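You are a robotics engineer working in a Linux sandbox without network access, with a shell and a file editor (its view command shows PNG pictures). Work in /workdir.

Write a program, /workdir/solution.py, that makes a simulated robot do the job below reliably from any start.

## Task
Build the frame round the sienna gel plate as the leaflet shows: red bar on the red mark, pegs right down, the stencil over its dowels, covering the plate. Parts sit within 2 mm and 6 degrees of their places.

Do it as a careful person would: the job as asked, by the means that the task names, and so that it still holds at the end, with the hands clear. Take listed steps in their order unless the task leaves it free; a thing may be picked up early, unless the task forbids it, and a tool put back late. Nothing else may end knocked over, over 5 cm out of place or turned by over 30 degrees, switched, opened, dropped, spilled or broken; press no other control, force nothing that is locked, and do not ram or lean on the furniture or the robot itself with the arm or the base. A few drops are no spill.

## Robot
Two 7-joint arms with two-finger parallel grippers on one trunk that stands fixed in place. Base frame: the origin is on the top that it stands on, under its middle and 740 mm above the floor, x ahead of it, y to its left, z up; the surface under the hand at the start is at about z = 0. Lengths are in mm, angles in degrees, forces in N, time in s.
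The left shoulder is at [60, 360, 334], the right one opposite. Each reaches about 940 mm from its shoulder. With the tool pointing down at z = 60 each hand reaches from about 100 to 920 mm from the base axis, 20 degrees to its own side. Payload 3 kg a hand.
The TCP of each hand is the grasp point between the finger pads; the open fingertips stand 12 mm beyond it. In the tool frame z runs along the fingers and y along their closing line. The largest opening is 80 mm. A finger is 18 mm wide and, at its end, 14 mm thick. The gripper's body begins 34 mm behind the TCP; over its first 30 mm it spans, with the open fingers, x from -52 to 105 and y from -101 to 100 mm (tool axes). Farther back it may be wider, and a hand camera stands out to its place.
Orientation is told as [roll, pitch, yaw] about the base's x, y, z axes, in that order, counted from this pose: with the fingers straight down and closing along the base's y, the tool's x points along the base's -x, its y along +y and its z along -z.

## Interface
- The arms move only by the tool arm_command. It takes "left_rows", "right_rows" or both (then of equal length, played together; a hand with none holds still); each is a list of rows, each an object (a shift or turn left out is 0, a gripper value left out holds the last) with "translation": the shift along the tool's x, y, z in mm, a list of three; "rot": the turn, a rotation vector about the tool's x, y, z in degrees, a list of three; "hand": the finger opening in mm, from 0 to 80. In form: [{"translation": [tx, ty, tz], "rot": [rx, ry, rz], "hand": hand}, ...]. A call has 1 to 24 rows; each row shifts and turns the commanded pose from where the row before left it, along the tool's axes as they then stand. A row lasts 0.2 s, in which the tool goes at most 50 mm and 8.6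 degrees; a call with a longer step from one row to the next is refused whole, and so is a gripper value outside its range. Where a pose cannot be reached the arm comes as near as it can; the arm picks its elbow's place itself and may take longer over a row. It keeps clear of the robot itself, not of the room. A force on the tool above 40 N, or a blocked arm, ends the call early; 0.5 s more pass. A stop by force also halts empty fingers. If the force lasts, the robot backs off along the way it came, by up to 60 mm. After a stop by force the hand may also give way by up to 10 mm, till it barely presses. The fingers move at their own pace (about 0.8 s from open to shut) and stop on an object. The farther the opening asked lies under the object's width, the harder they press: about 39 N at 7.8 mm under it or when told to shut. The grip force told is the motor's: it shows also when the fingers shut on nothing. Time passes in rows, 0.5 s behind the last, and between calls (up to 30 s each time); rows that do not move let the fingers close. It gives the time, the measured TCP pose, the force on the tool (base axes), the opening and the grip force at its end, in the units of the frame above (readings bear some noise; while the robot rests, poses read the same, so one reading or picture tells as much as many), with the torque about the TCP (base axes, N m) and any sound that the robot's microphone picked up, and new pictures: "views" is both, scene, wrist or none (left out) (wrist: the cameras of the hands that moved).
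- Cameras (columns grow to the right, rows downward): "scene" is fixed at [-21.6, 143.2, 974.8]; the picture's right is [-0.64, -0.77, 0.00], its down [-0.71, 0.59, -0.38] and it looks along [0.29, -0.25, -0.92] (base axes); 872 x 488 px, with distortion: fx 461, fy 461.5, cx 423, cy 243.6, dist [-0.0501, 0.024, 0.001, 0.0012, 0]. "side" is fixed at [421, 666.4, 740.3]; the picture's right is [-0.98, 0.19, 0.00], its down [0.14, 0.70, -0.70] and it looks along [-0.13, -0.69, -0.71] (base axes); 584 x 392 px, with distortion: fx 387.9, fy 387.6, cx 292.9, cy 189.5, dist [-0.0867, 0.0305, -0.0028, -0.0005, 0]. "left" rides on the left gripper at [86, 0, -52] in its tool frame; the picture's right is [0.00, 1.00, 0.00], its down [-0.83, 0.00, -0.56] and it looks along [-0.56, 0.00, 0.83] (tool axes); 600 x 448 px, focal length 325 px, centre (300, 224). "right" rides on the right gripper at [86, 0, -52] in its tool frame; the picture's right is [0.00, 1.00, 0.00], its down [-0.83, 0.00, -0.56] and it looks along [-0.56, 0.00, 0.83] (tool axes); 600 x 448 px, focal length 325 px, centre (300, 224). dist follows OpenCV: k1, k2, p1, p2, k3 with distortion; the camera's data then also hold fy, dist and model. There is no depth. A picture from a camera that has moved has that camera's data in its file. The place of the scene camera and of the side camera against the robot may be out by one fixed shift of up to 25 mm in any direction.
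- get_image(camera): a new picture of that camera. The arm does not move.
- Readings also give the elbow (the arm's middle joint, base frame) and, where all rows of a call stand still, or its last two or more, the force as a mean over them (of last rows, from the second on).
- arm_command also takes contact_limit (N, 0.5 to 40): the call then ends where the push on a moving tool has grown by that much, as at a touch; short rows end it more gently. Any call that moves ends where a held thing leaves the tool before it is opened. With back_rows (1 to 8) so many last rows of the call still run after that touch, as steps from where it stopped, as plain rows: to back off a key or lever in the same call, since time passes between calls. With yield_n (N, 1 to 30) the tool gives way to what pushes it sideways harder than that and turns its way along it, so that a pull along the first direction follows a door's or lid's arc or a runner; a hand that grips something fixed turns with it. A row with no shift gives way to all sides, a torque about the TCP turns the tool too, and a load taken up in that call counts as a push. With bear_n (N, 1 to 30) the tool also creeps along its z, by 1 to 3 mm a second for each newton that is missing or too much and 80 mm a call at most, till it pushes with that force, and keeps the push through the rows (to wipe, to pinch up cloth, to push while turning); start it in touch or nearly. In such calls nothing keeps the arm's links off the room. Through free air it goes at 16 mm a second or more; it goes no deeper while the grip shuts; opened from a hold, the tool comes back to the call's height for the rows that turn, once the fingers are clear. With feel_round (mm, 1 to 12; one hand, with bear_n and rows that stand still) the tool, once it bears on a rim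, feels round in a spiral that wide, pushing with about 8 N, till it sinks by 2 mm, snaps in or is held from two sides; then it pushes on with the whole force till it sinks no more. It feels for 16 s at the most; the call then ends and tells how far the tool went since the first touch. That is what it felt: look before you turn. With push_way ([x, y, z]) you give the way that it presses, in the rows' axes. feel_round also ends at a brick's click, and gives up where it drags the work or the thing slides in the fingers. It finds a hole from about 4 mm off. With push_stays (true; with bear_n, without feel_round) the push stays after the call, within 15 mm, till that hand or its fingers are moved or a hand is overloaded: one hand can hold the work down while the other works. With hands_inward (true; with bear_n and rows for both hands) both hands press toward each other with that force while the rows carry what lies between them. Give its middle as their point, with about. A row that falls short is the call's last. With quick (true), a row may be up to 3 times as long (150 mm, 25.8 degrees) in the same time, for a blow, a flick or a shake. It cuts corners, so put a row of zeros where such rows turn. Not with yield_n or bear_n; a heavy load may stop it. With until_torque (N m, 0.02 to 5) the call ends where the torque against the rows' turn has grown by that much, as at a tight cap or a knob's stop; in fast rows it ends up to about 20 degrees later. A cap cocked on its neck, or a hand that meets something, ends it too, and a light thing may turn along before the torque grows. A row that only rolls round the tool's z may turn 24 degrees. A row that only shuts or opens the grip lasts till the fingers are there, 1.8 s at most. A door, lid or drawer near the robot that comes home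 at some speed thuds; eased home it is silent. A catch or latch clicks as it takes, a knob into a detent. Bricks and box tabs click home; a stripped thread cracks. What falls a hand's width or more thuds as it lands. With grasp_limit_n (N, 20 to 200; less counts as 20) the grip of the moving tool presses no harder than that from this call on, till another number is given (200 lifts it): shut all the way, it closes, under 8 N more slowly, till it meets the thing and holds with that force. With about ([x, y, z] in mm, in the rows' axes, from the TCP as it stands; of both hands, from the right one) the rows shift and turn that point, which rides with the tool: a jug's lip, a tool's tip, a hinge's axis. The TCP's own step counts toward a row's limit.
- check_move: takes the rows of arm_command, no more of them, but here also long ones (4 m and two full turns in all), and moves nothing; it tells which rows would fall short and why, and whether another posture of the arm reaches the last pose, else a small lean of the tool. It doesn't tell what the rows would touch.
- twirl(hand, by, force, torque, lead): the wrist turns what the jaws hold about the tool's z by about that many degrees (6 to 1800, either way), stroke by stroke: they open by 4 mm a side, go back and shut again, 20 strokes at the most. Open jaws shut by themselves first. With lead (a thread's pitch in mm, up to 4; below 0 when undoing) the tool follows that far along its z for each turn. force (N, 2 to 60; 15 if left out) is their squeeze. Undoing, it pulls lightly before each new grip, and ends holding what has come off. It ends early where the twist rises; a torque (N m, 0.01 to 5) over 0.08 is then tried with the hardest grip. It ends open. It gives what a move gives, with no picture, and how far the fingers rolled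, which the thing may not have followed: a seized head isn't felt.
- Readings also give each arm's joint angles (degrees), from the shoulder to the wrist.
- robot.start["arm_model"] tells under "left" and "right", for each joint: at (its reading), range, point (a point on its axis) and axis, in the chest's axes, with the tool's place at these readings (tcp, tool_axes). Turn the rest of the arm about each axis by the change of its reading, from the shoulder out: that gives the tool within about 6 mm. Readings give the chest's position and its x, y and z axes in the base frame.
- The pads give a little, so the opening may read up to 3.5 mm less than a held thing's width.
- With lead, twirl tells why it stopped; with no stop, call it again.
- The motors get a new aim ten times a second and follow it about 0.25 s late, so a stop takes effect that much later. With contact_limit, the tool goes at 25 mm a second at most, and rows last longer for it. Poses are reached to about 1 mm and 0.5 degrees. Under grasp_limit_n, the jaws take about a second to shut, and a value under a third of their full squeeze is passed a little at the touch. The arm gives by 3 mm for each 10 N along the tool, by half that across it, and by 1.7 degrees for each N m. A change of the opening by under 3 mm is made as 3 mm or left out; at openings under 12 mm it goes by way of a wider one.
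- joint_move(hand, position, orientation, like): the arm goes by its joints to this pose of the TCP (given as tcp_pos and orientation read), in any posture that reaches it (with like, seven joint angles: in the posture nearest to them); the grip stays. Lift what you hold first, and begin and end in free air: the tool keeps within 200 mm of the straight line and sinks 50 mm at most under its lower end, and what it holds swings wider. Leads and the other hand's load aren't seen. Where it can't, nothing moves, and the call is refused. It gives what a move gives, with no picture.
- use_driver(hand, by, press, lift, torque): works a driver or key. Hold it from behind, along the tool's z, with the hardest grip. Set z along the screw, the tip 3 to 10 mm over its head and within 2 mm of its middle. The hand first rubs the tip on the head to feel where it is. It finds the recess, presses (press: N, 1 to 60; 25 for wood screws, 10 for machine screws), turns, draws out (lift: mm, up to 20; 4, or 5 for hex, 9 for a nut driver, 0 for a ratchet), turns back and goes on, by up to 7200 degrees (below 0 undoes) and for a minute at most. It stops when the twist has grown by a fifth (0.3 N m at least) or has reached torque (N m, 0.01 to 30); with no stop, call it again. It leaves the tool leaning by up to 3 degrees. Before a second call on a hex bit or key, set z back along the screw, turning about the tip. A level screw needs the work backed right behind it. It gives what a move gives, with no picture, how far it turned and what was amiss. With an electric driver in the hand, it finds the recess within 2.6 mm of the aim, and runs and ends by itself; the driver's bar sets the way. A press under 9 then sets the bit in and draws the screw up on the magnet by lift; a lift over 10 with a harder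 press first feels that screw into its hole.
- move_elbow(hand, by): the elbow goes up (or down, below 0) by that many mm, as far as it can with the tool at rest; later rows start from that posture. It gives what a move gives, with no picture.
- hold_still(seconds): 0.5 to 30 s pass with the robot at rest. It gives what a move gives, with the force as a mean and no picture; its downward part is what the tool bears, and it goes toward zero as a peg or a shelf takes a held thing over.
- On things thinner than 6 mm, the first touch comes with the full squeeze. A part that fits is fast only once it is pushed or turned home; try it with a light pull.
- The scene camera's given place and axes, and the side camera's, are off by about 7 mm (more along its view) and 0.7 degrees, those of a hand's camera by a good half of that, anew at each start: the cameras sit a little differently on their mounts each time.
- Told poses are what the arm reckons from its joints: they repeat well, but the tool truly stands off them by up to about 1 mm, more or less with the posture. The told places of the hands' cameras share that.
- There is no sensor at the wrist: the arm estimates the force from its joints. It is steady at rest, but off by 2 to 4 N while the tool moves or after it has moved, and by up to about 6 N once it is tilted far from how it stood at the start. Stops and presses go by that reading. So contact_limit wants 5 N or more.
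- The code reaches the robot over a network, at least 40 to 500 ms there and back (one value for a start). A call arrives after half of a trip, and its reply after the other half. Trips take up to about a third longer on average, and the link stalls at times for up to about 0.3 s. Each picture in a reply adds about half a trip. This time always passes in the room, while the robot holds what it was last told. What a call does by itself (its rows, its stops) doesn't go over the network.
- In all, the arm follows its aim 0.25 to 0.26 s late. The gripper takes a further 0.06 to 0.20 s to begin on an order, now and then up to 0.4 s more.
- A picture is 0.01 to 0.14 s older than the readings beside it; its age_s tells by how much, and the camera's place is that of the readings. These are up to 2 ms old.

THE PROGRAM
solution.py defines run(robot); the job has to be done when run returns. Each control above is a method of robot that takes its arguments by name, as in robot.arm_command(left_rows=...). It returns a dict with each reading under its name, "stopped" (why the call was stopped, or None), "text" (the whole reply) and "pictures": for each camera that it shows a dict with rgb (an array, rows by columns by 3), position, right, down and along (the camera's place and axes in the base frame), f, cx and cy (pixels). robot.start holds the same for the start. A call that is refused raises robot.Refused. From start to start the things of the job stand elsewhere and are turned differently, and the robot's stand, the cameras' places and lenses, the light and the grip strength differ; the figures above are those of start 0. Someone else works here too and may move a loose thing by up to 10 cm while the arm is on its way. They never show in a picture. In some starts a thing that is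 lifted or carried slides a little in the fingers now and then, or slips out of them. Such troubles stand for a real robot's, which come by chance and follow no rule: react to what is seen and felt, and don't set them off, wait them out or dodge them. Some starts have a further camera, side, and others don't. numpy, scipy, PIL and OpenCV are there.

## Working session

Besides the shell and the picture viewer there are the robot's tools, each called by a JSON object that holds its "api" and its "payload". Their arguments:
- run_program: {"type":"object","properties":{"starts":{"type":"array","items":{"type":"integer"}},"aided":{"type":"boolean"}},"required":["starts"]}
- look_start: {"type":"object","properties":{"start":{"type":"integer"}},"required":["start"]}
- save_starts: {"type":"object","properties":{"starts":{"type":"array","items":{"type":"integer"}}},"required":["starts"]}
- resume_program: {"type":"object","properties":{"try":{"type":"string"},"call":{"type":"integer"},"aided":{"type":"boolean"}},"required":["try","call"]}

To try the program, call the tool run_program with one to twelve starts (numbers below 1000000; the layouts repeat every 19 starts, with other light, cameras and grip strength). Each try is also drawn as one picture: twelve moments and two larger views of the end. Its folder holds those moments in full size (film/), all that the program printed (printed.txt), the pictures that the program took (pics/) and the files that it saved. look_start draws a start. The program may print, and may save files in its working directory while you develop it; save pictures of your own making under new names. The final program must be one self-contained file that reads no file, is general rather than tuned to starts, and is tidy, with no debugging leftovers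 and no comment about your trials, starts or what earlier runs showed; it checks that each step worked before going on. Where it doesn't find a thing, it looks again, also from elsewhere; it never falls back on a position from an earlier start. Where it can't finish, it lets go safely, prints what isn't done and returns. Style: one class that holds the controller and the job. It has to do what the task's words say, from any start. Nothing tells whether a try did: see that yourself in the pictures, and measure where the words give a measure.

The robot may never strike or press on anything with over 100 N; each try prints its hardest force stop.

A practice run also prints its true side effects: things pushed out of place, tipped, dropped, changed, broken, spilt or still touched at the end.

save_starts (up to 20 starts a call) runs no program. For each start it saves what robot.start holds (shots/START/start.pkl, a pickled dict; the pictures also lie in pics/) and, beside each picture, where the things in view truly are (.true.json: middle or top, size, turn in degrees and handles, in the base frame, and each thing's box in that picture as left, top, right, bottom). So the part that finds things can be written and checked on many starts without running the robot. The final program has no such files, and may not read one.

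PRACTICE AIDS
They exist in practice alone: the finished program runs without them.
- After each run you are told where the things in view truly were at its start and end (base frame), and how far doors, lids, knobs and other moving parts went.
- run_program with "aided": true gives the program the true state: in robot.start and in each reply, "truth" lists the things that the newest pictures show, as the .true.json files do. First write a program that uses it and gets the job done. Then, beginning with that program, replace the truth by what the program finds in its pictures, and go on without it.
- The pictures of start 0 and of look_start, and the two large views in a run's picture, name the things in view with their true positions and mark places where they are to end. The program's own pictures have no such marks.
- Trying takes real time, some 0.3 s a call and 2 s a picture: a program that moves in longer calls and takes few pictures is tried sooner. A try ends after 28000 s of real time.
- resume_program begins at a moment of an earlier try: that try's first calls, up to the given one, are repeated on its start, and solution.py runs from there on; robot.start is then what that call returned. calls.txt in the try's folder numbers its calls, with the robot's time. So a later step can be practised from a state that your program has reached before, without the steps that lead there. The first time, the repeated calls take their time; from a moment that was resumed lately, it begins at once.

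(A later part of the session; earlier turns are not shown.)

View /tmp/m.png

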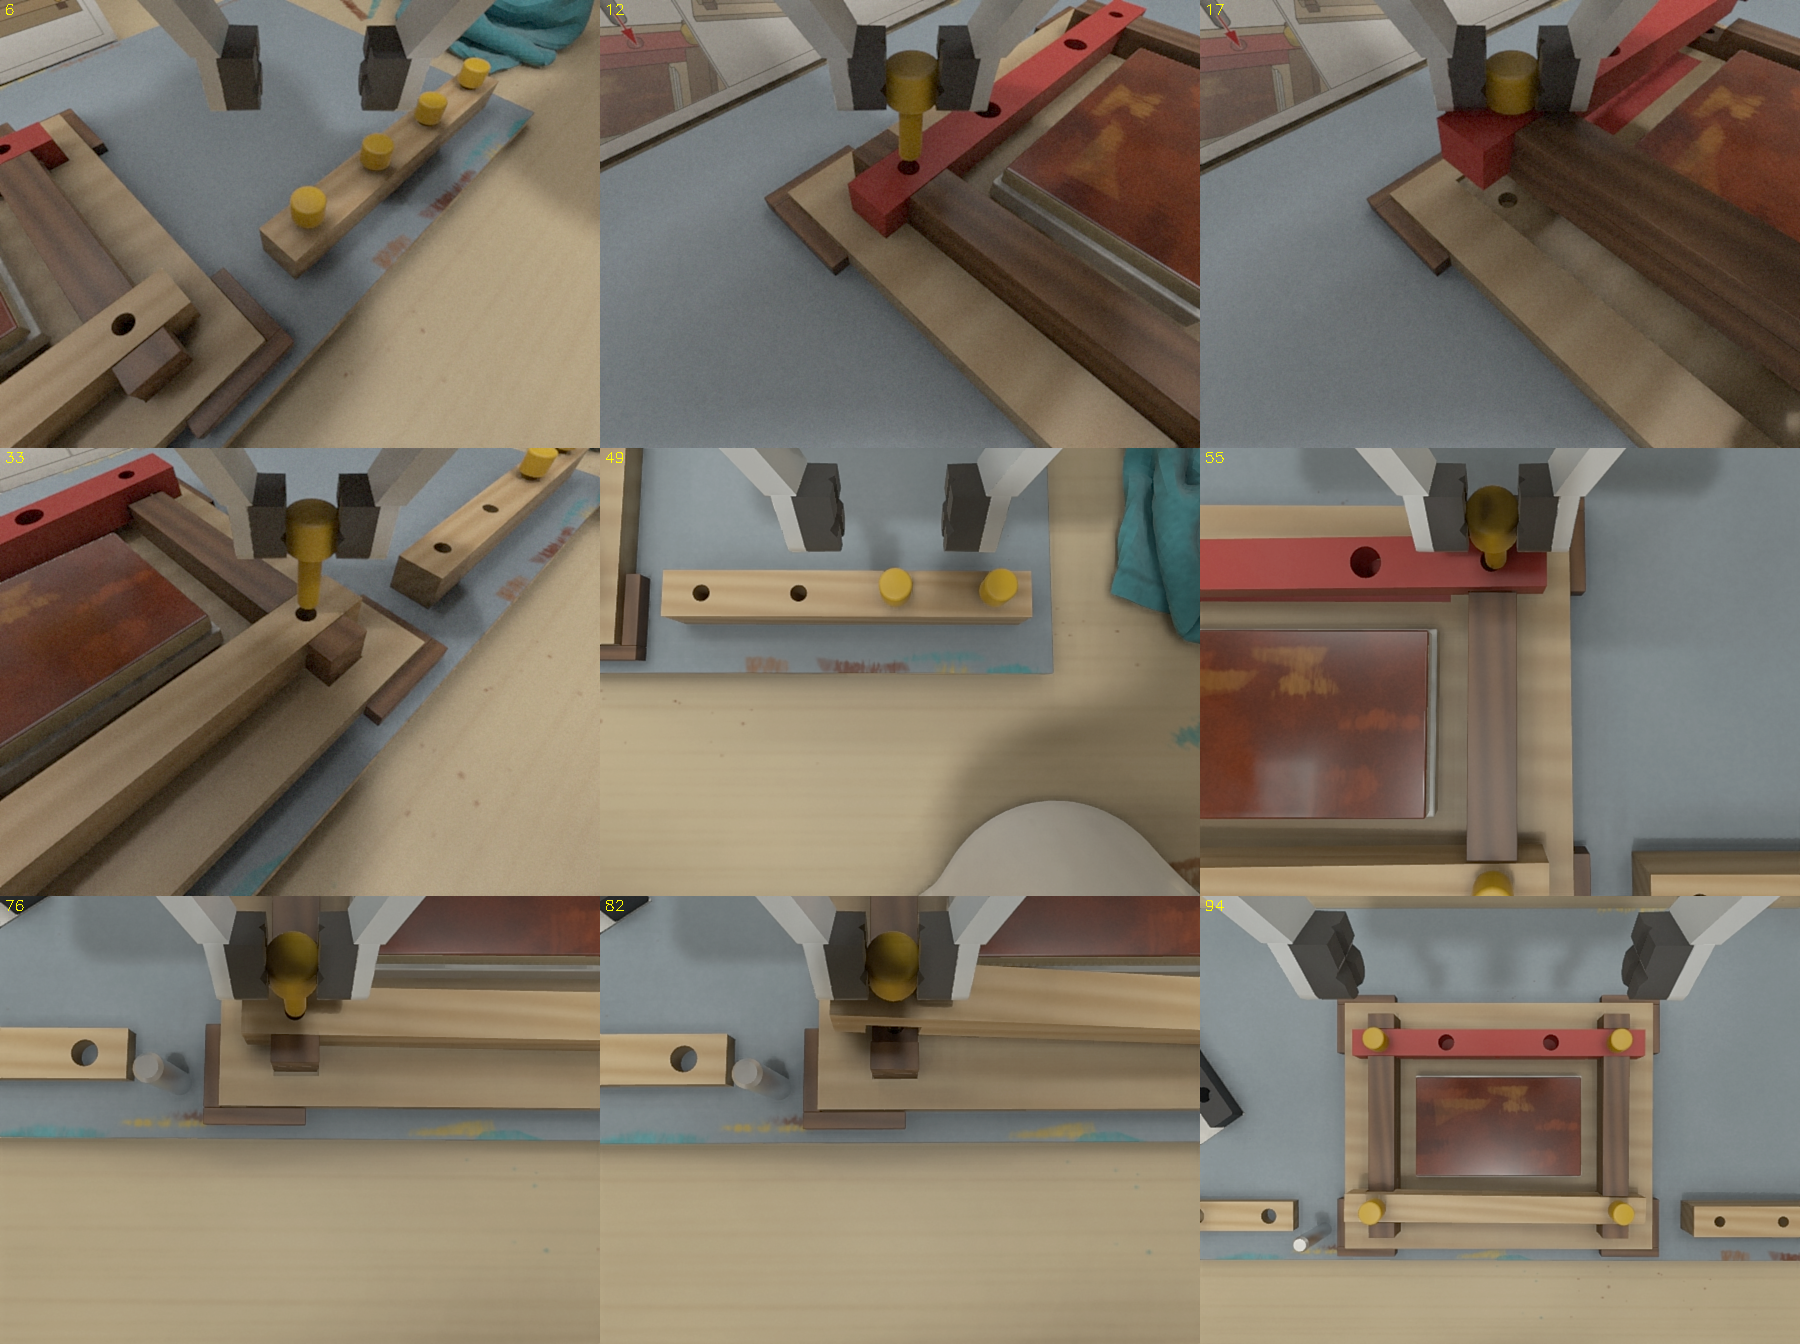

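```bash
cd /workdir && ls -la . src dev && cat src/*.py
```

```text
.:
total 64
drwxr-xr-x  8 agent agent  4096 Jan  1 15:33 .
drwxr-xr-x 22 root  root   4096 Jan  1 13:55 ..
drwxr-xr-x  2 agent agent  4096 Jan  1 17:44 dev
drwxr-xr-x  2 agent agent  4096 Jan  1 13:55 pics
drwxr-xr-x 16 agent agent  4096 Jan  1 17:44 runs
drwxr-xr-x 26 agent agent  4096 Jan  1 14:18 shots
-rw-r--r--  1 agent agent 21784 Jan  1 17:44 solution.py
drwxr-xr-x  2 agent agent  4096 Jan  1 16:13 src
drwxr-xr-x  3 agent agent  4096 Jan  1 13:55 start0

dev:
total 100
drwxr-xr-x 2 agent agent  4096 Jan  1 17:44 .
drwxr-xr-x 8 agent agent  4096 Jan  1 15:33 ..
-rw-r--r-- 1 agent agent  1735 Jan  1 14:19 base.py
-rw-r--r-- 1 agent agent   347 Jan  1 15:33 build.py
-rw-r--r-- 1 agent agent 16135 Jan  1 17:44 core.py
-rw-r--r-- 1 agent agent   867 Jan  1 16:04 draw.py
-rw-r--r-- 1 agent agent  1289 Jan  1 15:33 exp1.py
-rw-r--r-- 1 agent agent  1722 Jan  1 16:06 exp2.py
-rw-r--r-- 1 agent agent  2512 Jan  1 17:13 exp3.py
-rw-r--r-- 1 agent agent  1808 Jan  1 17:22 exp4.py
-rw-r--r-- 1 agent agent  2346 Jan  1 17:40 exp5.py
-rw-r--r-- 1 agent agent  1675 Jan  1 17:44 exp6.py
-rw-r--r-- 1 agent agent  3208 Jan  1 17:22 exp_common.py
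-rw-r--r-- 1 agent agent  1751 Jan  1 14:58 meas.py
-rw-r--r-- 1 agent agent  1944 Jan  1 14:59 meas2.py
-rw-r--r-- 1 agent agent  1283 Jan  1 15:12 meas3.py
-rw-r--r-- 1 agent agent  2253 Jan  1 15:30 meas4.py
-rw-r--r-- 1 agent agent  1746 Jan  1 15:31 meas5.py
-rw-r--r-- 1 agent agent   855 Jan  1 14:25 mont.py
-rw-r--r-- 1 agent agent   766 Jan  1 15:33 rec.py
-rw-r--r-- 1 agent agent  5621 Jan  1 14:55 vis.py

src:
total 28
drwxr-xr-x 2 agent agent 4096 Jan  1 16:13 .
drwxr-xr-x 8 agent agent 4096 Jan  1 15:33 ..
-rw-r--r-- 1 agent agent 6150 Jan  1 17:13 a_head.py
-rw-r--r-- 1 agent agent 2067 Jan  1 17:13 b_arm.py
-rw-r--r-- 1 agent agent 7918 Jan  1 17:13 c_fit.py
"""Builds the registration frame round the gel plate, in the order of its leaflet.

Poses are 4 x 4 matrices in the robot's base frame; lengths are in mm and angles in degrees.
"""
from itertools import product
from types import SimpleNamespace

import cv2
import numpy as np
from numpy.linalg import inv, norm
from scipy.spatial.transform import Rotation

HANDS = {'left': 1, 'right': -1}
FINGERS_DOWN = np.diag([-1.0, 1.0, -1.0, 1.0])
CAMERA_PLACE = np.array([86.0, 0.0, -52.0])
CAMERA_LEAN = 34
UP = np.array([0.0, 0.0, 1.0])


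def frame(x=0.0, y=0.0, z=0.0, roll=0.0, pitch=0.0, yaw=0.0):
    """The pose with this place and these turns about x, y and z, in that order."""
    pose = np.eye(4)
    pose[:3, :3] = Rotation.from_euler('xyz', [roll, pitch, yaw], degrees=True).as_matrix()
    pose[:3, 3] = x, y, z
    return pose


def nudged(pose, shift=(0, 0, 0), turn=(0, 0, 0)):
    """The pose shifted, and turned about its own origin, along the base's axes."""
    result = pose.copy()
    result[:3, :3] = Rotation.from_rotvec(turn, degrees=True).as_matrix() @ pose[:3, :3]
    result[:3, 3] += shift
    return result


def gap(start, goal):
    """The shift and the turn that nudge start onto goal."""
    turn = Rotation.from_matrix(goal[:3, :3] @ start[:3, :3].T).as_rotvec(degrees=True)
    return goal[:3, 3] - start[:3, 3], turn


def placed(pose, points):
    return np.asarray(points, float) @ pose[:3, :3].T + pose[:3, 3]


def unit(vector):
    return vector / (norm(vector, axis=-1, keepdims=True) + 1e-12)


def heading(vector):
    return np.degrees(np.arctan2(vector[1], vector[0]))


def wrapped(angle, middle=0.0):
    return (angle - middle + 180) % 360 - 180 + middle


def rectangle(x0, x1, y0, y1, z):
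    corners = [(x0, y0, z), (x1, y0, z), (x1, y1, z), (x0, y1, z)]
    return list(zip(corners, corners[1:] + corners[:1]))


def shape(boxes=(), rods=(), lines=(), rings=(), spacing=3.0):
    """A model: solid boxes (x0, x1, y0, y1, z0, z1) and rods along z (radius, z0, z1), with
    points strung along its straight edges (from, to) and its round ones (x, y, z, radius)."""
    points, tangents = [np.empty((0, 3))], [np.empty((0, 3))]
    for start, end in np.array(lines, float).reshape(-1, 2, 3):
        length = norm(end - start)
        steps = np.linspace(1.5, length - 1.5, max(3, int(length / spacing)))
        points.append(start + np.outer(steps, unit(end - start)))
        tangents.append(np.tile(unit(end - start), (len(steps), 1)))
    angles = np.linspace(0, 2 * np.pi, 24, endpoint=False)
    for x, y, z, radius in rings:
        points.append([x, y, z] + radius * np.c_[np.cos(angles), np.sin(angles), 0 * angles])
        tangents.append(np.c_[-np.sin(angles), np.cos(angles), 0 * angles])
    bounds = [*boxes, *((-r, r, -r, r, z0, z1) for r, z0, z1 in rods)]
    return SimpleNamespace(points=np.vstack(points), tangents=np.vstack(tangents), rods=rods,
                           boxes=np.array(boxes, float).reshape(-1, 3, 2),
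                           bounds=np.array(bounds, float).reshape(-1, 3, 2))


def bar_shape(length, height, lap, notch_side, wide_holes=()):
    """A 20 mm wide bar along x with a drilled half lap at +-lap; notch_side is 1 for the top."""
    face, end = notch_side * height / 2, length / 2
    floor = face - notch_side * 8
    stops = [-end, -lap - 10.45, -lap + 10.45, lap - 10.45, lap + 10.45, end]
    spans = list(zip(stops, stops[1:], [face, floor, face, floor, face]))
    profile = [(-end, -face), *((x, z) for x0, x1, z in spans for x in (x0, x1)), (end, -face)]
    lines = [((x, -10, z), (x, 10, z)) for x, z in profile]
    for (x0, z0), (x1, z1) in zip(profile, profile[1:] + profile[:1]):
        lines += [((x0, y, z0), (x1, y, z1)) for y in (-10, 10)]
    rings = [(x, 0, z, 4.1) for x in (-lap, lap) for z in (-face, floor)]
    rings += [(x, 0, z, 6.05) for x in wide_holes for z in (-face, face)]
    boxes = [(-end, end, -10, 10, *sorted((-face, floor)))]
    boxes += [(x0, x1, -10, 10, -height / 2, height / 2) for x0, x1, _ in spans[::2]]
    return shape(boxes, lines=lines, rings=rings)


def finger_shape(opening):
    """The fingers in the tool's frame. Their edges are where the dark pads meet the white fingers."""
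    boxes, lines = [], []
    for side in (1, -1):
        def out(y):
            return side * (opening / 2 + y)
        boxes += [(-11, 11, *sorted((out(-1), out(16))), -7, 12),
                  (-12, 12, *sorted((out(5), out(28))), -34, -4)]
        lines += [((8.8, out(9.4), -6), (8.8, out(9.4), 9)), ((8, out(7.4), -6.4), (-8, out(7.4), -6.4))]
    return shape(boxes), shape(lines=lines, spacing=1)


# The base's origin is the middle of its top, with x toward the red mark. The bars and the
# stencil's rail run along their x and the rods along their z; z is up in the finished frame.
SHAPES = {
    'base': shape(
        boxes=[(-100, 100, -125, 125, -12, -3), (-40, 40, -65.5, 65.5, 0, 8), (-38, 38, -63.5, 63.5, 8, 15.5),
               *((-100, 100, y0, y1, -3, 0) for y0, y1 in ((-125, -100.4), (-79.6, 79.6), (100.4, 125)))],
        lines=[*rectangle(-100, 100, -125, 125, 0), *rectangle(54, 74, -70, 70, 0),
               *rectangle(-37.7, 37.7, -63.2, 63.2, 16),
               *rectangle(-86.4, 86.4, 79.6, 100.4, 0), *rectangle(-86.4, 86.4, -100.4, -79.6, 0)],
        rings=[(x, y, -3, 4.1) for x in (-64, 64) for y in (-90, 90)]),
    'side bar': bar_shape(172, 19, 64, 1),
    'red bar': bar_shape(224, 16, 90, -1, wide_holes=(-40, 40)),
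    'pale bar': bar_shape(224, 16, 90, -1),
    'peg': shape(rods=[(8, 5.5, 17), (4, -17.5, 5.5)], spacing=1.5,
                 rings=[(0, 0, 17.2, 7.7), (0, 0, 5.5, 8), (0, 0, -17.3, 3.7)]),
    'dowel': shape(rods=[(6, -16.5, 16.5)], spacing=1.5,
                   rings=[(0, 0, s * z, r) for s in (1, -1) for z, r in ((18, 4.5), (16.5, 6))]),
    'stencil': shape(
        boxes=[(-66, 66, -11, 11, -6, 6), (-66, 66, 11, 105, -6, -5.5)],
        lines=[*rectangle(-66, 66, -11, 11, 6), *rectangle(-66, 66, -11, 11, -5.5),
               *rectangle(-66, 66, 11, 105, -5.5)[1:]],
        rings=[(x, 0, z, 6.5) for x in (-40, 40) for z in (-6, 6)]),
}


class FrameBuilder:
    """The controller of both arms, and the job."""

    def __init__(self, robot):
        self.robot = robot
        self.state = robot.start
        self.mounts = {hand: frame(*CAMERA_PLACE, -CAMERA_LEAN, 0, 90) for hand in HANDS}

    # ------------------------------------------------------------------ moving the arms

    def tool(self, hand):
        return frame(*self.state[f'{hand}_tcp_pos'], *self.state[f'{hand}_orientation']) @ FINGERS_DOWN

    def opening(self, hand):
        return self.state[f'{hand}_grip_width']

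    @staticmethod
    def rows(start, goals, step, turn):
        """Rows of at most step mm and turn degrees that lead from start through the goals."""
        rows = []
        for goal in goals:
            shift, twist = gap(start, goal)
            count = int(np.ceil(max(norm(shift) / step, norm(twist) / turn, 1)))
            for _ in range(count):
                rows.append({'translation': (shift @ start[:3, :3] / count).tolist(),
                             'rot': (twist @ start[:3, :3] / count).tolist()})
                start = nudged(start, shift / count, twist / count)
        return rows

    def play(self, hand, rows, look=False, **options):
        """Plays the rows; with look, ends at rest with a picture. Gives why it stopped, or None."""
        rows = rows + [{}] * (3 if look else 0)
        for first in range(0, len(rows), 24):
            views = {'views': 'wrist'} if look and first + 24 >= len(rows) else {}
            self.state = self.robot.arm_command(**{f'{hand}_rows': rows[first:first + 24]}, **views, **options)
            if self.state['stopped']:
                break
        return self.state['stopped']

    def move(self, hand, goals, step=45, turn=8, opening=None, **options):
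        rows = self.rows(self.tool(hand), goals, step, turn)
        if opening is not None:
            rows[0]['hand'] = float(opening)
        return self.play(hand, rows, **options)

    def set_fingers(self, hand, opening):
        self.play(hand, [{'hand': float(opening)}])

    # ------------------------------------------------------------------ fitting models to pictures

    def view(self, hand):
        """The hand's picture from the last reply, with the place of its calibrated camera."""
        picture = self.state['pictures'][hand]
        return SimpleNamespace(
            hand=hand, tool=self.tool(hand), camera=self.tool(hand) @ self.mounts[hand], opening=self.opening(hand),
            focal=picture['f'], centre=np.array([picture['cx'], picture['cy']]) - 0.5,
            image=cv2.GaussianBlur(picture['rgb'].astype(np.float32), (0, 0), 0.7))

    @staticmethod
    def project(view, points):
        """Pixels of the points, and the points in the camera's axes."""
        local = placed(inv(view.camera), points)
        return local[..., :2] / np.maximum(local[..., 2:], 1) * view.focal + view.centre, local

    @staticmethod
    def sample(image, pixels):
        pixels = pixels.astype(np.float32)
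        return cv2.remap(image, pixels[..., 0], pixels[..., 1], cv2.INTER_LINEAR, borderMode=cv2.BORDER_REPLICATE)

    @staticmethod
    def hidden(points, eye, model, pose):
        """Which of the points the model at this pose hides from the eye."""
        start = placed(inv(pose), points)
        ray = placed(inv(pose), eye) - start + 1e-7
        cuts = (model.boxes + [0.03, -0.03] - start[:, None, :, None]) / ray[:, None, :, None]
        enter, leave = cuts.min(3).max(2), cuts.max(3).min(2)
        result = ((enter < leave) & (leave > 0) & (enter < 1)).any(1)
        for radius, z0, z1 in model.rods:
            square = (ray[:, :2] ** 2).sum(1)
            middle = -(start[:, :2] * ray[:, :2]).sum(1) / square
            miss = ((start[:, :2] + middle[:, None] * ray[:, :2]) ** 2).sum(1)
            half = np.sqrt(np.maximum((radius - 0.05) ** 2 - miss, 0) / square)
            cuts = ([z0 + 0.03, z1 - 0.03] - start[:, 2:]) / ray[:, 2:]
            enter, leave = np.maximum(middle - half, cuts.min(1)), np.minimum(middle + half, cuts.max(1))
            result |= (enter < leave) & (leave > 0) & (enter < 1)
        return result

    def visible(self, view, points, covers):
        """Which of the points lie in the picture, hidden by none of the (model, pose) covers."""
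        pixels, local = self.project(view, points)
        seen = (local[:, 2] > 20) & (pixels > 3).all(1) & (pixels < np.array(view.image.shape[1::-1]) - 4).all(1)
        for model, pose in covers:
            seen[seen] = ~self.hidden(points[seen], view.camera[:3, 3], model, pose)
        return seen

    def find_edges(self, model, pose, view, covers, reach):
        """Looks for the picture's edge within reach pixels of each visible edge point of the model.

        Gives for each point the offset to that edge, its contrast, how the offset changes with the
        pose, and whether the point lies on an edge that runs along the model's length."""
        points, tangents = [model.points], [model.tangents]
        eye = placed(inv(pose), view.camera[:3, 3])
        for radius, z0, z1 in model.rods:
            if norm(eye[:2]) > radius:
                for side in (1, -1):
                    angle = np.radians(heading(eye)) + side * np.arccos(radius / norm(eye[:2]))
                    heights = np.arange(z0 + 1, z1 - 0.5, 1.5)
                    points.append([(radius * np.cos(angle), radius * np.sin(angle), z) for z in heights])
                    tangents.append(np.tile(UP, (len(heights), 1)))
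        points, tangents = placed(pose, np.vstack(points)), np.vstack(tangents)
        seen = self.visible(view, points, [(model, pose), *covers])
        points, tangents = points[seen], tangents[seen]
        if not seen.any():
            return np.empty((0, 9))
        pixels, local = self.project(view, points)
        along = unit(self.project(view, points + 0.1 * tangents @ pose[:3, :3].T)[0] - pixels)
        across = along[:, ::-1] * [1, -1]
        offsets = np.arange(-reach - 1.5, reach + 1.6, 0.5)
        line = pixels[:, None] + offsets[:, None] * across[:, None]
        profile = np.mean([self.sample(view.image, line + step * along[:, None]) for step in (-1.2, 0, 1.2)], 0)
        contrast = norm(profile[:, 4:] - profile[:, :-4], axis=2)
        before, here, after, offsets = contrast[:, :-2], contrast[:, 1:-1], contrast[:, 2:], offsets[3:-3]
        merit = ((here >= before) & (here > after)) * np.minimum(here, 40) * np.exp(-(offsets / reach) ** 2)
        best = np.arange(len(points)), merit.argmax(1)
        bend = np.minimum(before[best] - 2 * here[best] + after[best], -1e-6)
        offset = offsets[best[1]] + np.clip((before[best] - after[best]) / bend / 4, -0.5, 0.5)
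        slope = np.c_[across, -(across * local[:, :2]).sum(1) / local[:, 2]] * view.focal / local[:, 2:]
        slope = slope @ view.camera[:3, :3].T
        lengthwise = np.abs(tangents[:, 2 if model.rods else 0]) > 0.999
        return np.c_[offset, here[best] * (merit[best] > 0), slope,
                     np.radians(np.cross(points - pose[:3, 3], slope)), lengthwise]

    def fit(self, model, guess, views, doubt, covers=(), reach=8, fingers=True):
        """Moves the model from the guess onto the edges in the views.

        doubt is how far the guess may be out: in mm along, and degrees about, the model's axes.
        Gives the pose and its quality, the share of the model's edges that were found."""
        axes = np.kron(np.eye(2), guess[:3, :3])
        trust = axes @ np.diag(np.array(doubt, float) ** -2) @ axes.T
        covers = [[*covers, (finger_shape(view.opening)[0], view.tool)] if fingers else covers for view in views]
        pose = guess
        for reach in [reach, *(r for r in (10, 7, 5, 3, 2, 1.5) if r < reach), 1.5]:
            edges = np.vstack([self.find_edges(model, pose, *seen, reach) for seen in zip(views, covers)])
            if len(edges) < 20:
                return guess, 0.0
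            offset, contrast, slope, step = edges[:, 0], edges[:, 1], edges[:, 2:8], np.zeros(6)
            for width in reach * np.array([0.6, 0.6, 0.3, 0.3, 0.3]):
                weight = np.clip(contrast / 20 - 0.15, 0, 1) / (1 + ((offset - slope @ step) / width) ** 2) ** 2
                weighted = slope.T * weight * min(1, 3 / reach) ** 2
                step = np.linalg.solve(weighted @ slope + trust, weighted @ offset + trust @ np.hstack(gap(pose, guess)))
            pose = nudged(pose, step[:3], step[3:])
        found = np.clip(contrast / 6 - 0.5, 0, 1) * np.exp(-((offset - slope @ step) / 0.9) ** 2)
        groups = [found[edges[:, 8] == kind] for kind in (0, 1)]
        return pose, float(np.mean([group.sum() / (len(group) + 2) for group in groups if len(group)]))

    def best_fit(self, model, guesses, *details, **options):
        return max((self.fit(model, guess, *details, **options) for guess in guesses), key=lambda fit: fit[1])

    def calibrate_on_fingers(self, view, twist=0.001):
        """Corrects the camera's place on the hand so that the fingers stand where they are seen."""
        edges = finger_shape(view.opening)[1]
        shifts = np.array(list(product(np.arange(-12, 12.1, 0.8), repeat=3)))
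        shifts += placed(inv(view.tool), view.camera[:3, 3]) - CAMERA_PLACE
        light = np.log(view.image.mean(2) + 8)
        outer, inner = (self.sample(light, self.project(view, placed(view.tool, points + shifts[:, None]))[0])
                        for points in (edges.points + np.sign(edges.points) * [0, step, 0] for step in (0.6, -0.6)))
        shift = shifts[np.clip(outer - inner, -0.4, 0.4).mean(1).argmax()]
        tool, quality = self.fit(edges, view.tool @ frame(*shift), [view], (2, 2, 2, twist, 0.001, twist),
                                 reach=3, fingers=False)
        if quality > 0.5:
            view.camera = view.tool @ inv(tool) @ view.camera
            self.mounts[view.hand] = inv(view.tool) @ view.camera
        return quality
```

```bash
cd /workdir && for f in dev/build.py dev/rec.py dev/exp_common.py dev/exp5.py dev/exp6.py dev/draw.py dev/mont.py; do echo "#### $f"; cat $f; done
```

```text
#### dev/build.py
import sys,glob
mode=sys.argv[1]
s=''.join(open(f).read() for f in sorted(glob.glob('/workdir/src/*.py')))
open('/workdir/dev/core.py','w').write(s)
if mode=='dev': s+=''.join(open(f).read() for f in ['/workdir/dev/rec.py']+sys.argv[2:])
compile(s,'solution.py','exec')
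open('/workdir/solution.py','w').write(s); print(len(s.split('\n')),'lines')
#### dev/rec.py


import pickle, traceback, time
class Recorder:
    def __init__(s, robot):
        s.r = robot; s.start = robot.start; s.Refused = robot.Refused; s.log = [('start', {}, robot.start)]
    def __getattr__(s, name):
        def call(**kw):
            out = getattr(s.r, name)(**kw)
            s.log.append((name, kw, out))
            if out.get('stopped'): print('   [stop]', out['stopped'][:110])
            return out
        return call
def run(robot):
    np.set_printoptions(precision=2, suppress=True, linewidth=150)
    rec = Recorder(robot); t = time.process_time()
    try: dev_main(rec)
    except Exception: print(traceback.format_exc())
    finally:
        pickle.dump(rec.log, open('log.pkl', 'wb')); print('cpu %.0f s' % (time.process_time() - t))
#### dev/exp_common.py

def truth(b, name):
    return [t for t in b.robot.start['truth'] if name in t['name']]
def tp(x, y, z, yaw=0, pitch=0): return frame(x, y, z, 0, pitch, yaw) @ FINGERS_DOWN
def calib(b, h, by):
    b.move(h, [tp(330, by, 290, 0, 34) @ frame(*-CAMERA_PLACE)], opening=80, look=True)
    v = b.view(h); b.calibrate_on_fingers(v)
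    T, q = b.fit(SHAPES['base'], frame(320, by, 24), [v], (5, 5, 5, 1, 1, 1))
    v.camera = nudged(v.camera, turn=np.degrees(np.cross(T[:3, 2], UP)))
    b.calibrate_on_fingers(v, 0.5)
    T, q = b.fit(SHAPES['base'], frame(320, by, 24), [v], (5, 5, 5, 1, 1, 1)); print('calib', h, q, np.hstack(gap(frame(320, by, 24), T)))
    return T
def grab(b, h, kind, T, dz, yaw, pitch=0, opening=45):
    G = tp(*(T[:3, 3] + [0, 0, dz]), yaw, pitch)
    b.move(h, [nudged(G, (0, 0, 60))], opening=opening, look=True)
    T2, q = b.fit(SHAPES[kind], T, [b.view(h)], (3, 3, 1, 1, 1, 2)); print('see', kind, '%.2f' % q, np.hstack(gap(T, T2)))
    G = tp(*(T2[:3, 3] + [0, 0, dz]), yaw + (0 if SHAPES[kind].rods else gap(T, T2)[1][2]), pitch)
    b.move(h, [nudged(G, (0, 0, 15))], step=20); b.move(h, [G], step=4)
    held = inv(b.tool(h)) @ T2
    b.set_fingers(h, 0); print('grip', b.opening(h), b.state[h + '_grip_force'])
    b.move(h, [nudged(b.tool(h), (0, 0, 55))], step=12)
    return held
def above(b, h, kind, held, sup, Ts, rel, lift, covers=()):
    b.move(h, [nudged(Ts @ rel, (0, 0, lift)) @ inv(held)], step=20, look=True)
    v = b.view(h)
    P, q = b.fit(SHAPES[kind], v.tool @ held, [v], (3, 1, 2, 1, 2, 1) if not SHAPES[kind].rods else (1.5, 1.5, 1, 1, 1, 1))
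    S, qs = b.fit(SHAPES[sup], Ts, [v], (3, 3, 1.5, .3, .3, .5), covers=[(SHAPES[kind], P), *covers])
    print('  held q%.2f' % q, np.hstack(gap(v.tool @ held, P)), 'support q%.2f' % qs, np.hstack(gap(Ts, S)))
    return inv(v.tool) @ P, S
def report(b, h, kind, held, goal, tag):
    e = np.hstack(gap(goal, b.tool(h) @ held))
    print('  ', tag, e, b.state[h + '_force'], b.state['time_s'], [l for l in b.state['text'].split('\n') if 'feel' in l or 'touch' in l or 'sound' in l or 'sank' in l])
def seen(b, h, kind, held, goal, sup, Ts, rel):
    b.play(h, [], look=True); v = b.view(h)
    P, q = b.fit(SHAPES[kind], v.tool @ held, [v], (3, 1, 2, 2, 3, 1))
    S, qs = b.fit(SHAPES[sup], Ts, [v], (3, 3, 1.5, .3, .3, .5), covers=[(SHAPES[kind], P)])
    print('   SEEN q%.2f %.2f' % (q, qs), np.hstack(gap(S @ rel, P)), 'slid', np.hstack(gap(v.tool @ held, P)))

def roll_in(b, h, held, goal, edge, depth, pitch=0, e=1, reach=86, pull=1):
    s = np.sign(edge[0]); c = np.array([e * reach, *edge])
    def at(dx, dy, dz, tp_, tr):
        return goal @ frame(*(c + [e * pull * dx, s * dy, depth + dz]), -s * 5 * tr, e * pitch * tp_) @ frame(*-c) @ inv(held)
    b.move(h, [at(-1.8, -1.5, 3, 1, 1)], step=5, turn=2)
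    path = [at(-1.8, -1.5, -3.5, 1, 1), at(2, -1.5, -3.5, 1, 1), at(1, -1.5, -3.5, 0, 1), at(-1.5, -1.5, -3.5, 0, 1), at(0, -1.5, -3.5, 0, 1),
            at(0, 1.8, -3.5, 0, 1), at(0, 1.5, -4.5, 0, 0), at(0, 0, -5, 0, 0), at(0, 0, -depth - 2, 0, 0)]
    b.move(h, path, step=1.1, turn=1)
def let_go(b, h, w=23.5):
    b.set_fingers(h, w); b.move(h, [nudged(b.tool(h), (0, 0, 60))], step=8)
#### dev/exp5.py

def place_side(b, h, B, s, T, cov):
    held = grab(b, h, 'side bar', T, 14.5, 2 * s)
    rel = frame(0, 90 * s, 6.5)
    b.move(h, [nudged(B @ rel, (0, 0, 45)) @ inv(held)], step=25)
    held, B = above(b, h, 'side bar', held, 'base', B, rel, 16)
    goal = B @ rel
    roll_in(b, h, held, goal, (10 * s, -9.5), 3); report(b, h, 'side bar', held, goal, 'roll')
    let_go(b, h); cov.append((SHAPES['side bar'], goal))
def place_cross(b, h, B, kind, s, T, cov, e=1):
    held = grab(b, h, kind, T, 13, -s)
    rel = frame(64 * s, 6 * e, 8, yaw=90)
    b.move(h, [nudged(B @ rel, (0, 0, 55)) @ inv(held)], step=25)
    held, B = above(b, h, kind, held, 'base', B, rel, 24, cov)
    goal = B @ rel; c = np.array([0, -10 * s, -8])
    def at(dy, dz, tr): return goal @ frame(*(c + [0, -s * dy, dz]), 5 * s * tr) @ frame(*-c) @ inv(held)
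    b.move(h, [at(-1.5, 19, 1)], step=5, turn=2)
    b.move(h, [at(-1.5, 13, 1), at(1.8, 13, 1), at(1.5, 12, 0), at(0, 11, 0), at(0, 7.5, 0)], step=1.1, turn=1); report(b, h, kind, held, goal, 'in notch')
    b.set_fingers(h, 28); b.move(h, [nudged(b.tool(h), (0, 0, 30))], step=8)
    goal = B @ frame(64 * s, 0, 8, yaw=90)
    def f(d, z): return B @ frame(64 * s, e * (112 + 9 + d), z - 24 + 12.3, yaw=90) @ FINGERS_DOWN
    b.move(h, [f(11, 62)], step=25, opening=0); b.move(h, [f(11, 36)], step=6); b.move(h, [f(-0.7, 36)], step=1); print('pushed', np.hstack(gap(f(0, 36), b.tool(h))), b.state[h + '_force'])
    b.move(h, [f(4, 36), f(4, 70)], step=6); b.move(h, [f(-100, 110)], opening=50, look=True)
    P, q = b.best_fit(SHAPES[kind], [goal, nudged(goal, (0, 0, 8))], [b.view(h)], (2, 2, 2, 1, 2, 1)); print('after', q, np.hstack(gap(goal, P)))
    print([(t['name'][:4], t['centre'], t['tilt']) for t in b.state['truth'] if 'bar' in t['name']])
    cov.append((SHAPES[kind], goal))
def dev_main(robot):
    b = FrameBuilder(robot); h = 'right'; by = 8
    b.move('left', [tp(400, 540, 300, 30)]); b.move(h, [tp(430, -250, 300)])
    B = calib(b, h, by); cov = []
    for s, T in ((-1, frame(385, -167, 21.5, yaw=-2)), (1, frame(385, 183, 21.5, yaw=2))): place_side(b, h, B, s, T, cov)
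    for kind, s, T in (('red bar', 1, frame(385, -287, 20, yaw=-1)), ('pale bar', -1, frame(385, -227, 20, yaw=1))):
        b.move(h, [tp(385, -250, 110)]); place_cross(b, h, B, kind, s, T, cov)
    calib(b, h, by)
#### dev/exp6.py

def dev_main(robot):
    b = FrameBuilder(robot); by = 8; rng = np.random.default_rng(0)
    B = calib(b, 'right', by); B = frame(319.8, 8.2, 24)
    bars = {1: ('red bar', B @ frame(64, 0, 8, yaw=90)), -1: ('pale bar', B @ frame(-64, 0, 8, yaw=90))}
    b.move('right', [tp(400, -540, 300, -30)]); b.move('left', [tp(430, 250, 300)]); calib(b, 'left', by)
    for h, py, sx, sy, pitch, yaw in (('left', -167, 1, 1, 0, -45), ('left', -217, -1, -1, 0, -45), ('right', -267, 1, -1, 30, 0), ('right', -317, -1, 1, 30, 0)):
        if py == -267: b.move('left', [tp(400, 0, 200), tp(400, 540, 300, 30)])
        b.move(h, [tp(330, py, 150, yaw, pitch)])
        held = grab(b, h, 'peg', frame(245, py, 29.5), 18.6 + pitch * .08, yaw, pitch, 30)
        kind, S = bars[sx]; rel = frame(90 * sy, 0, 2.5)
        R = b.tool(h) @ held; rel[:3, :3] = S[:3, :3].T @ R[:3, :3]
        b.move(h, [nudged(S @ rel, (0, 0, 50)) @ inv(held)], step=25)
        for k in range(3):
            held, S = above(b, h, 'peg', held, kind, S, rel, 29)
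            P = b.tool(h) @ held; print('  lean', np.degrees(P[:2, 2]))
            goal = S @ rel @ frame(*(rng.normal(size=2) * .4 * (k > 0)), 0)
            b.move(h, [nudged(goal, (0, 0, 25)) @ inv(held)], step=2); report(b, h, 'peg', held, goal, 'pre')
            for j in range(3):
                b.play(h, [{}] * 3, bear_n=12, feel_round=3, **({'push_way': (-UP @ b.tool(h)[:3, :3]).tolist()} if pitch else {})); report(b, h, 'peg', held, goal, 'feel')
                if gap(goal, b.tool(h) @ held)[0][2] < 1.5: break
            if k < 2: b.move(h, [nudged(b.tool(h), (0, 0, 28))], step=3)
        let_go(b, h, 26)
    calib(b, h, by)
#### dev/draw.py
import cv2, numpy as np
from core import *
def overlay(b, v, items, scale=2, crop=None, gamma=1.0, fingers=True):
    im = np.clip(v.image,0,255)
    im = (255*(im/255)**gamma).astype(np.uint8)[..., ::-1]
    im = cv2.resize(np.ascontiguousarray(im), None, fx=scale, fy=scale, interpolation=cv2.INTER_CUBIC)
    for k,(m, T) in enumerate(items):
        P = placed(T, m.points)
        cov = [(m,T)]+[it for it in items if it[0] is not m or it[1] is not T]
        if fingers: cov.append((finger_shape(v.opening)[0], v.tool))
        s = b.visible(v, P, cov)
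        for p in b.project(v, P[s])[0]:
            cv2.circle(im, tuple(int(x) for x in np.round((p + .5) * scale - .5)), 1, [(0,255,0),(0,255,255),(255,0,255),(255,255,0)][k%4], -1)
    im = im[::-1, ::-1].copy()
    if crop: im = im[crop[1]*scale:crop[3]*scale, crop[0]*scale:crop[2]*scale]
    return im
#### dev/mont.py
import cv2,numpy as np,sys
def mont(ims,cols,out,scale=1.0):
    ims=[cv2.resize(i,None,fx=scale,fy=scale,interpolation=cv2.INTER_CUBIC if scale>1 else cv2.INTER_AREA) if scale!=1 else i for i in ims]
    h=max(i.shape[0] for i in ims);w=max(i.shape[1] for i in ims)
    rows=(len(ims)+cols-1)//cols
    M=np.zeros((rows*h,cols*w,3),np.uint8)
    for k,i in enumerate(ims):
        if i.ndim==2:i=cv2.cvtColor(i,cv2.COLOR_GRAY2BGR)
        M[k//cols*h:k//cols*h+i.shape[0],k%cols*w:k%cols*w+i.shape[1]]=i
    cv2.imwrite(out,M)
if __name__=='__main__':
    cols=int(sys.argv[1]);sc=float(sys.argv[2])
    ims=[]
    for f in sys.argv[3:]:
        i=cv2.imread(f)
        if 'left' in f or 'right' in f: i=i[::-1,::-1].copy()
        cv2.putText(i,f.split('/')[-1][:-4],(4,14),0,0.45,(0,255,255),1)
        ims.append(i)
    mont(ims,cols,'/tmp/m.png',sc)
```

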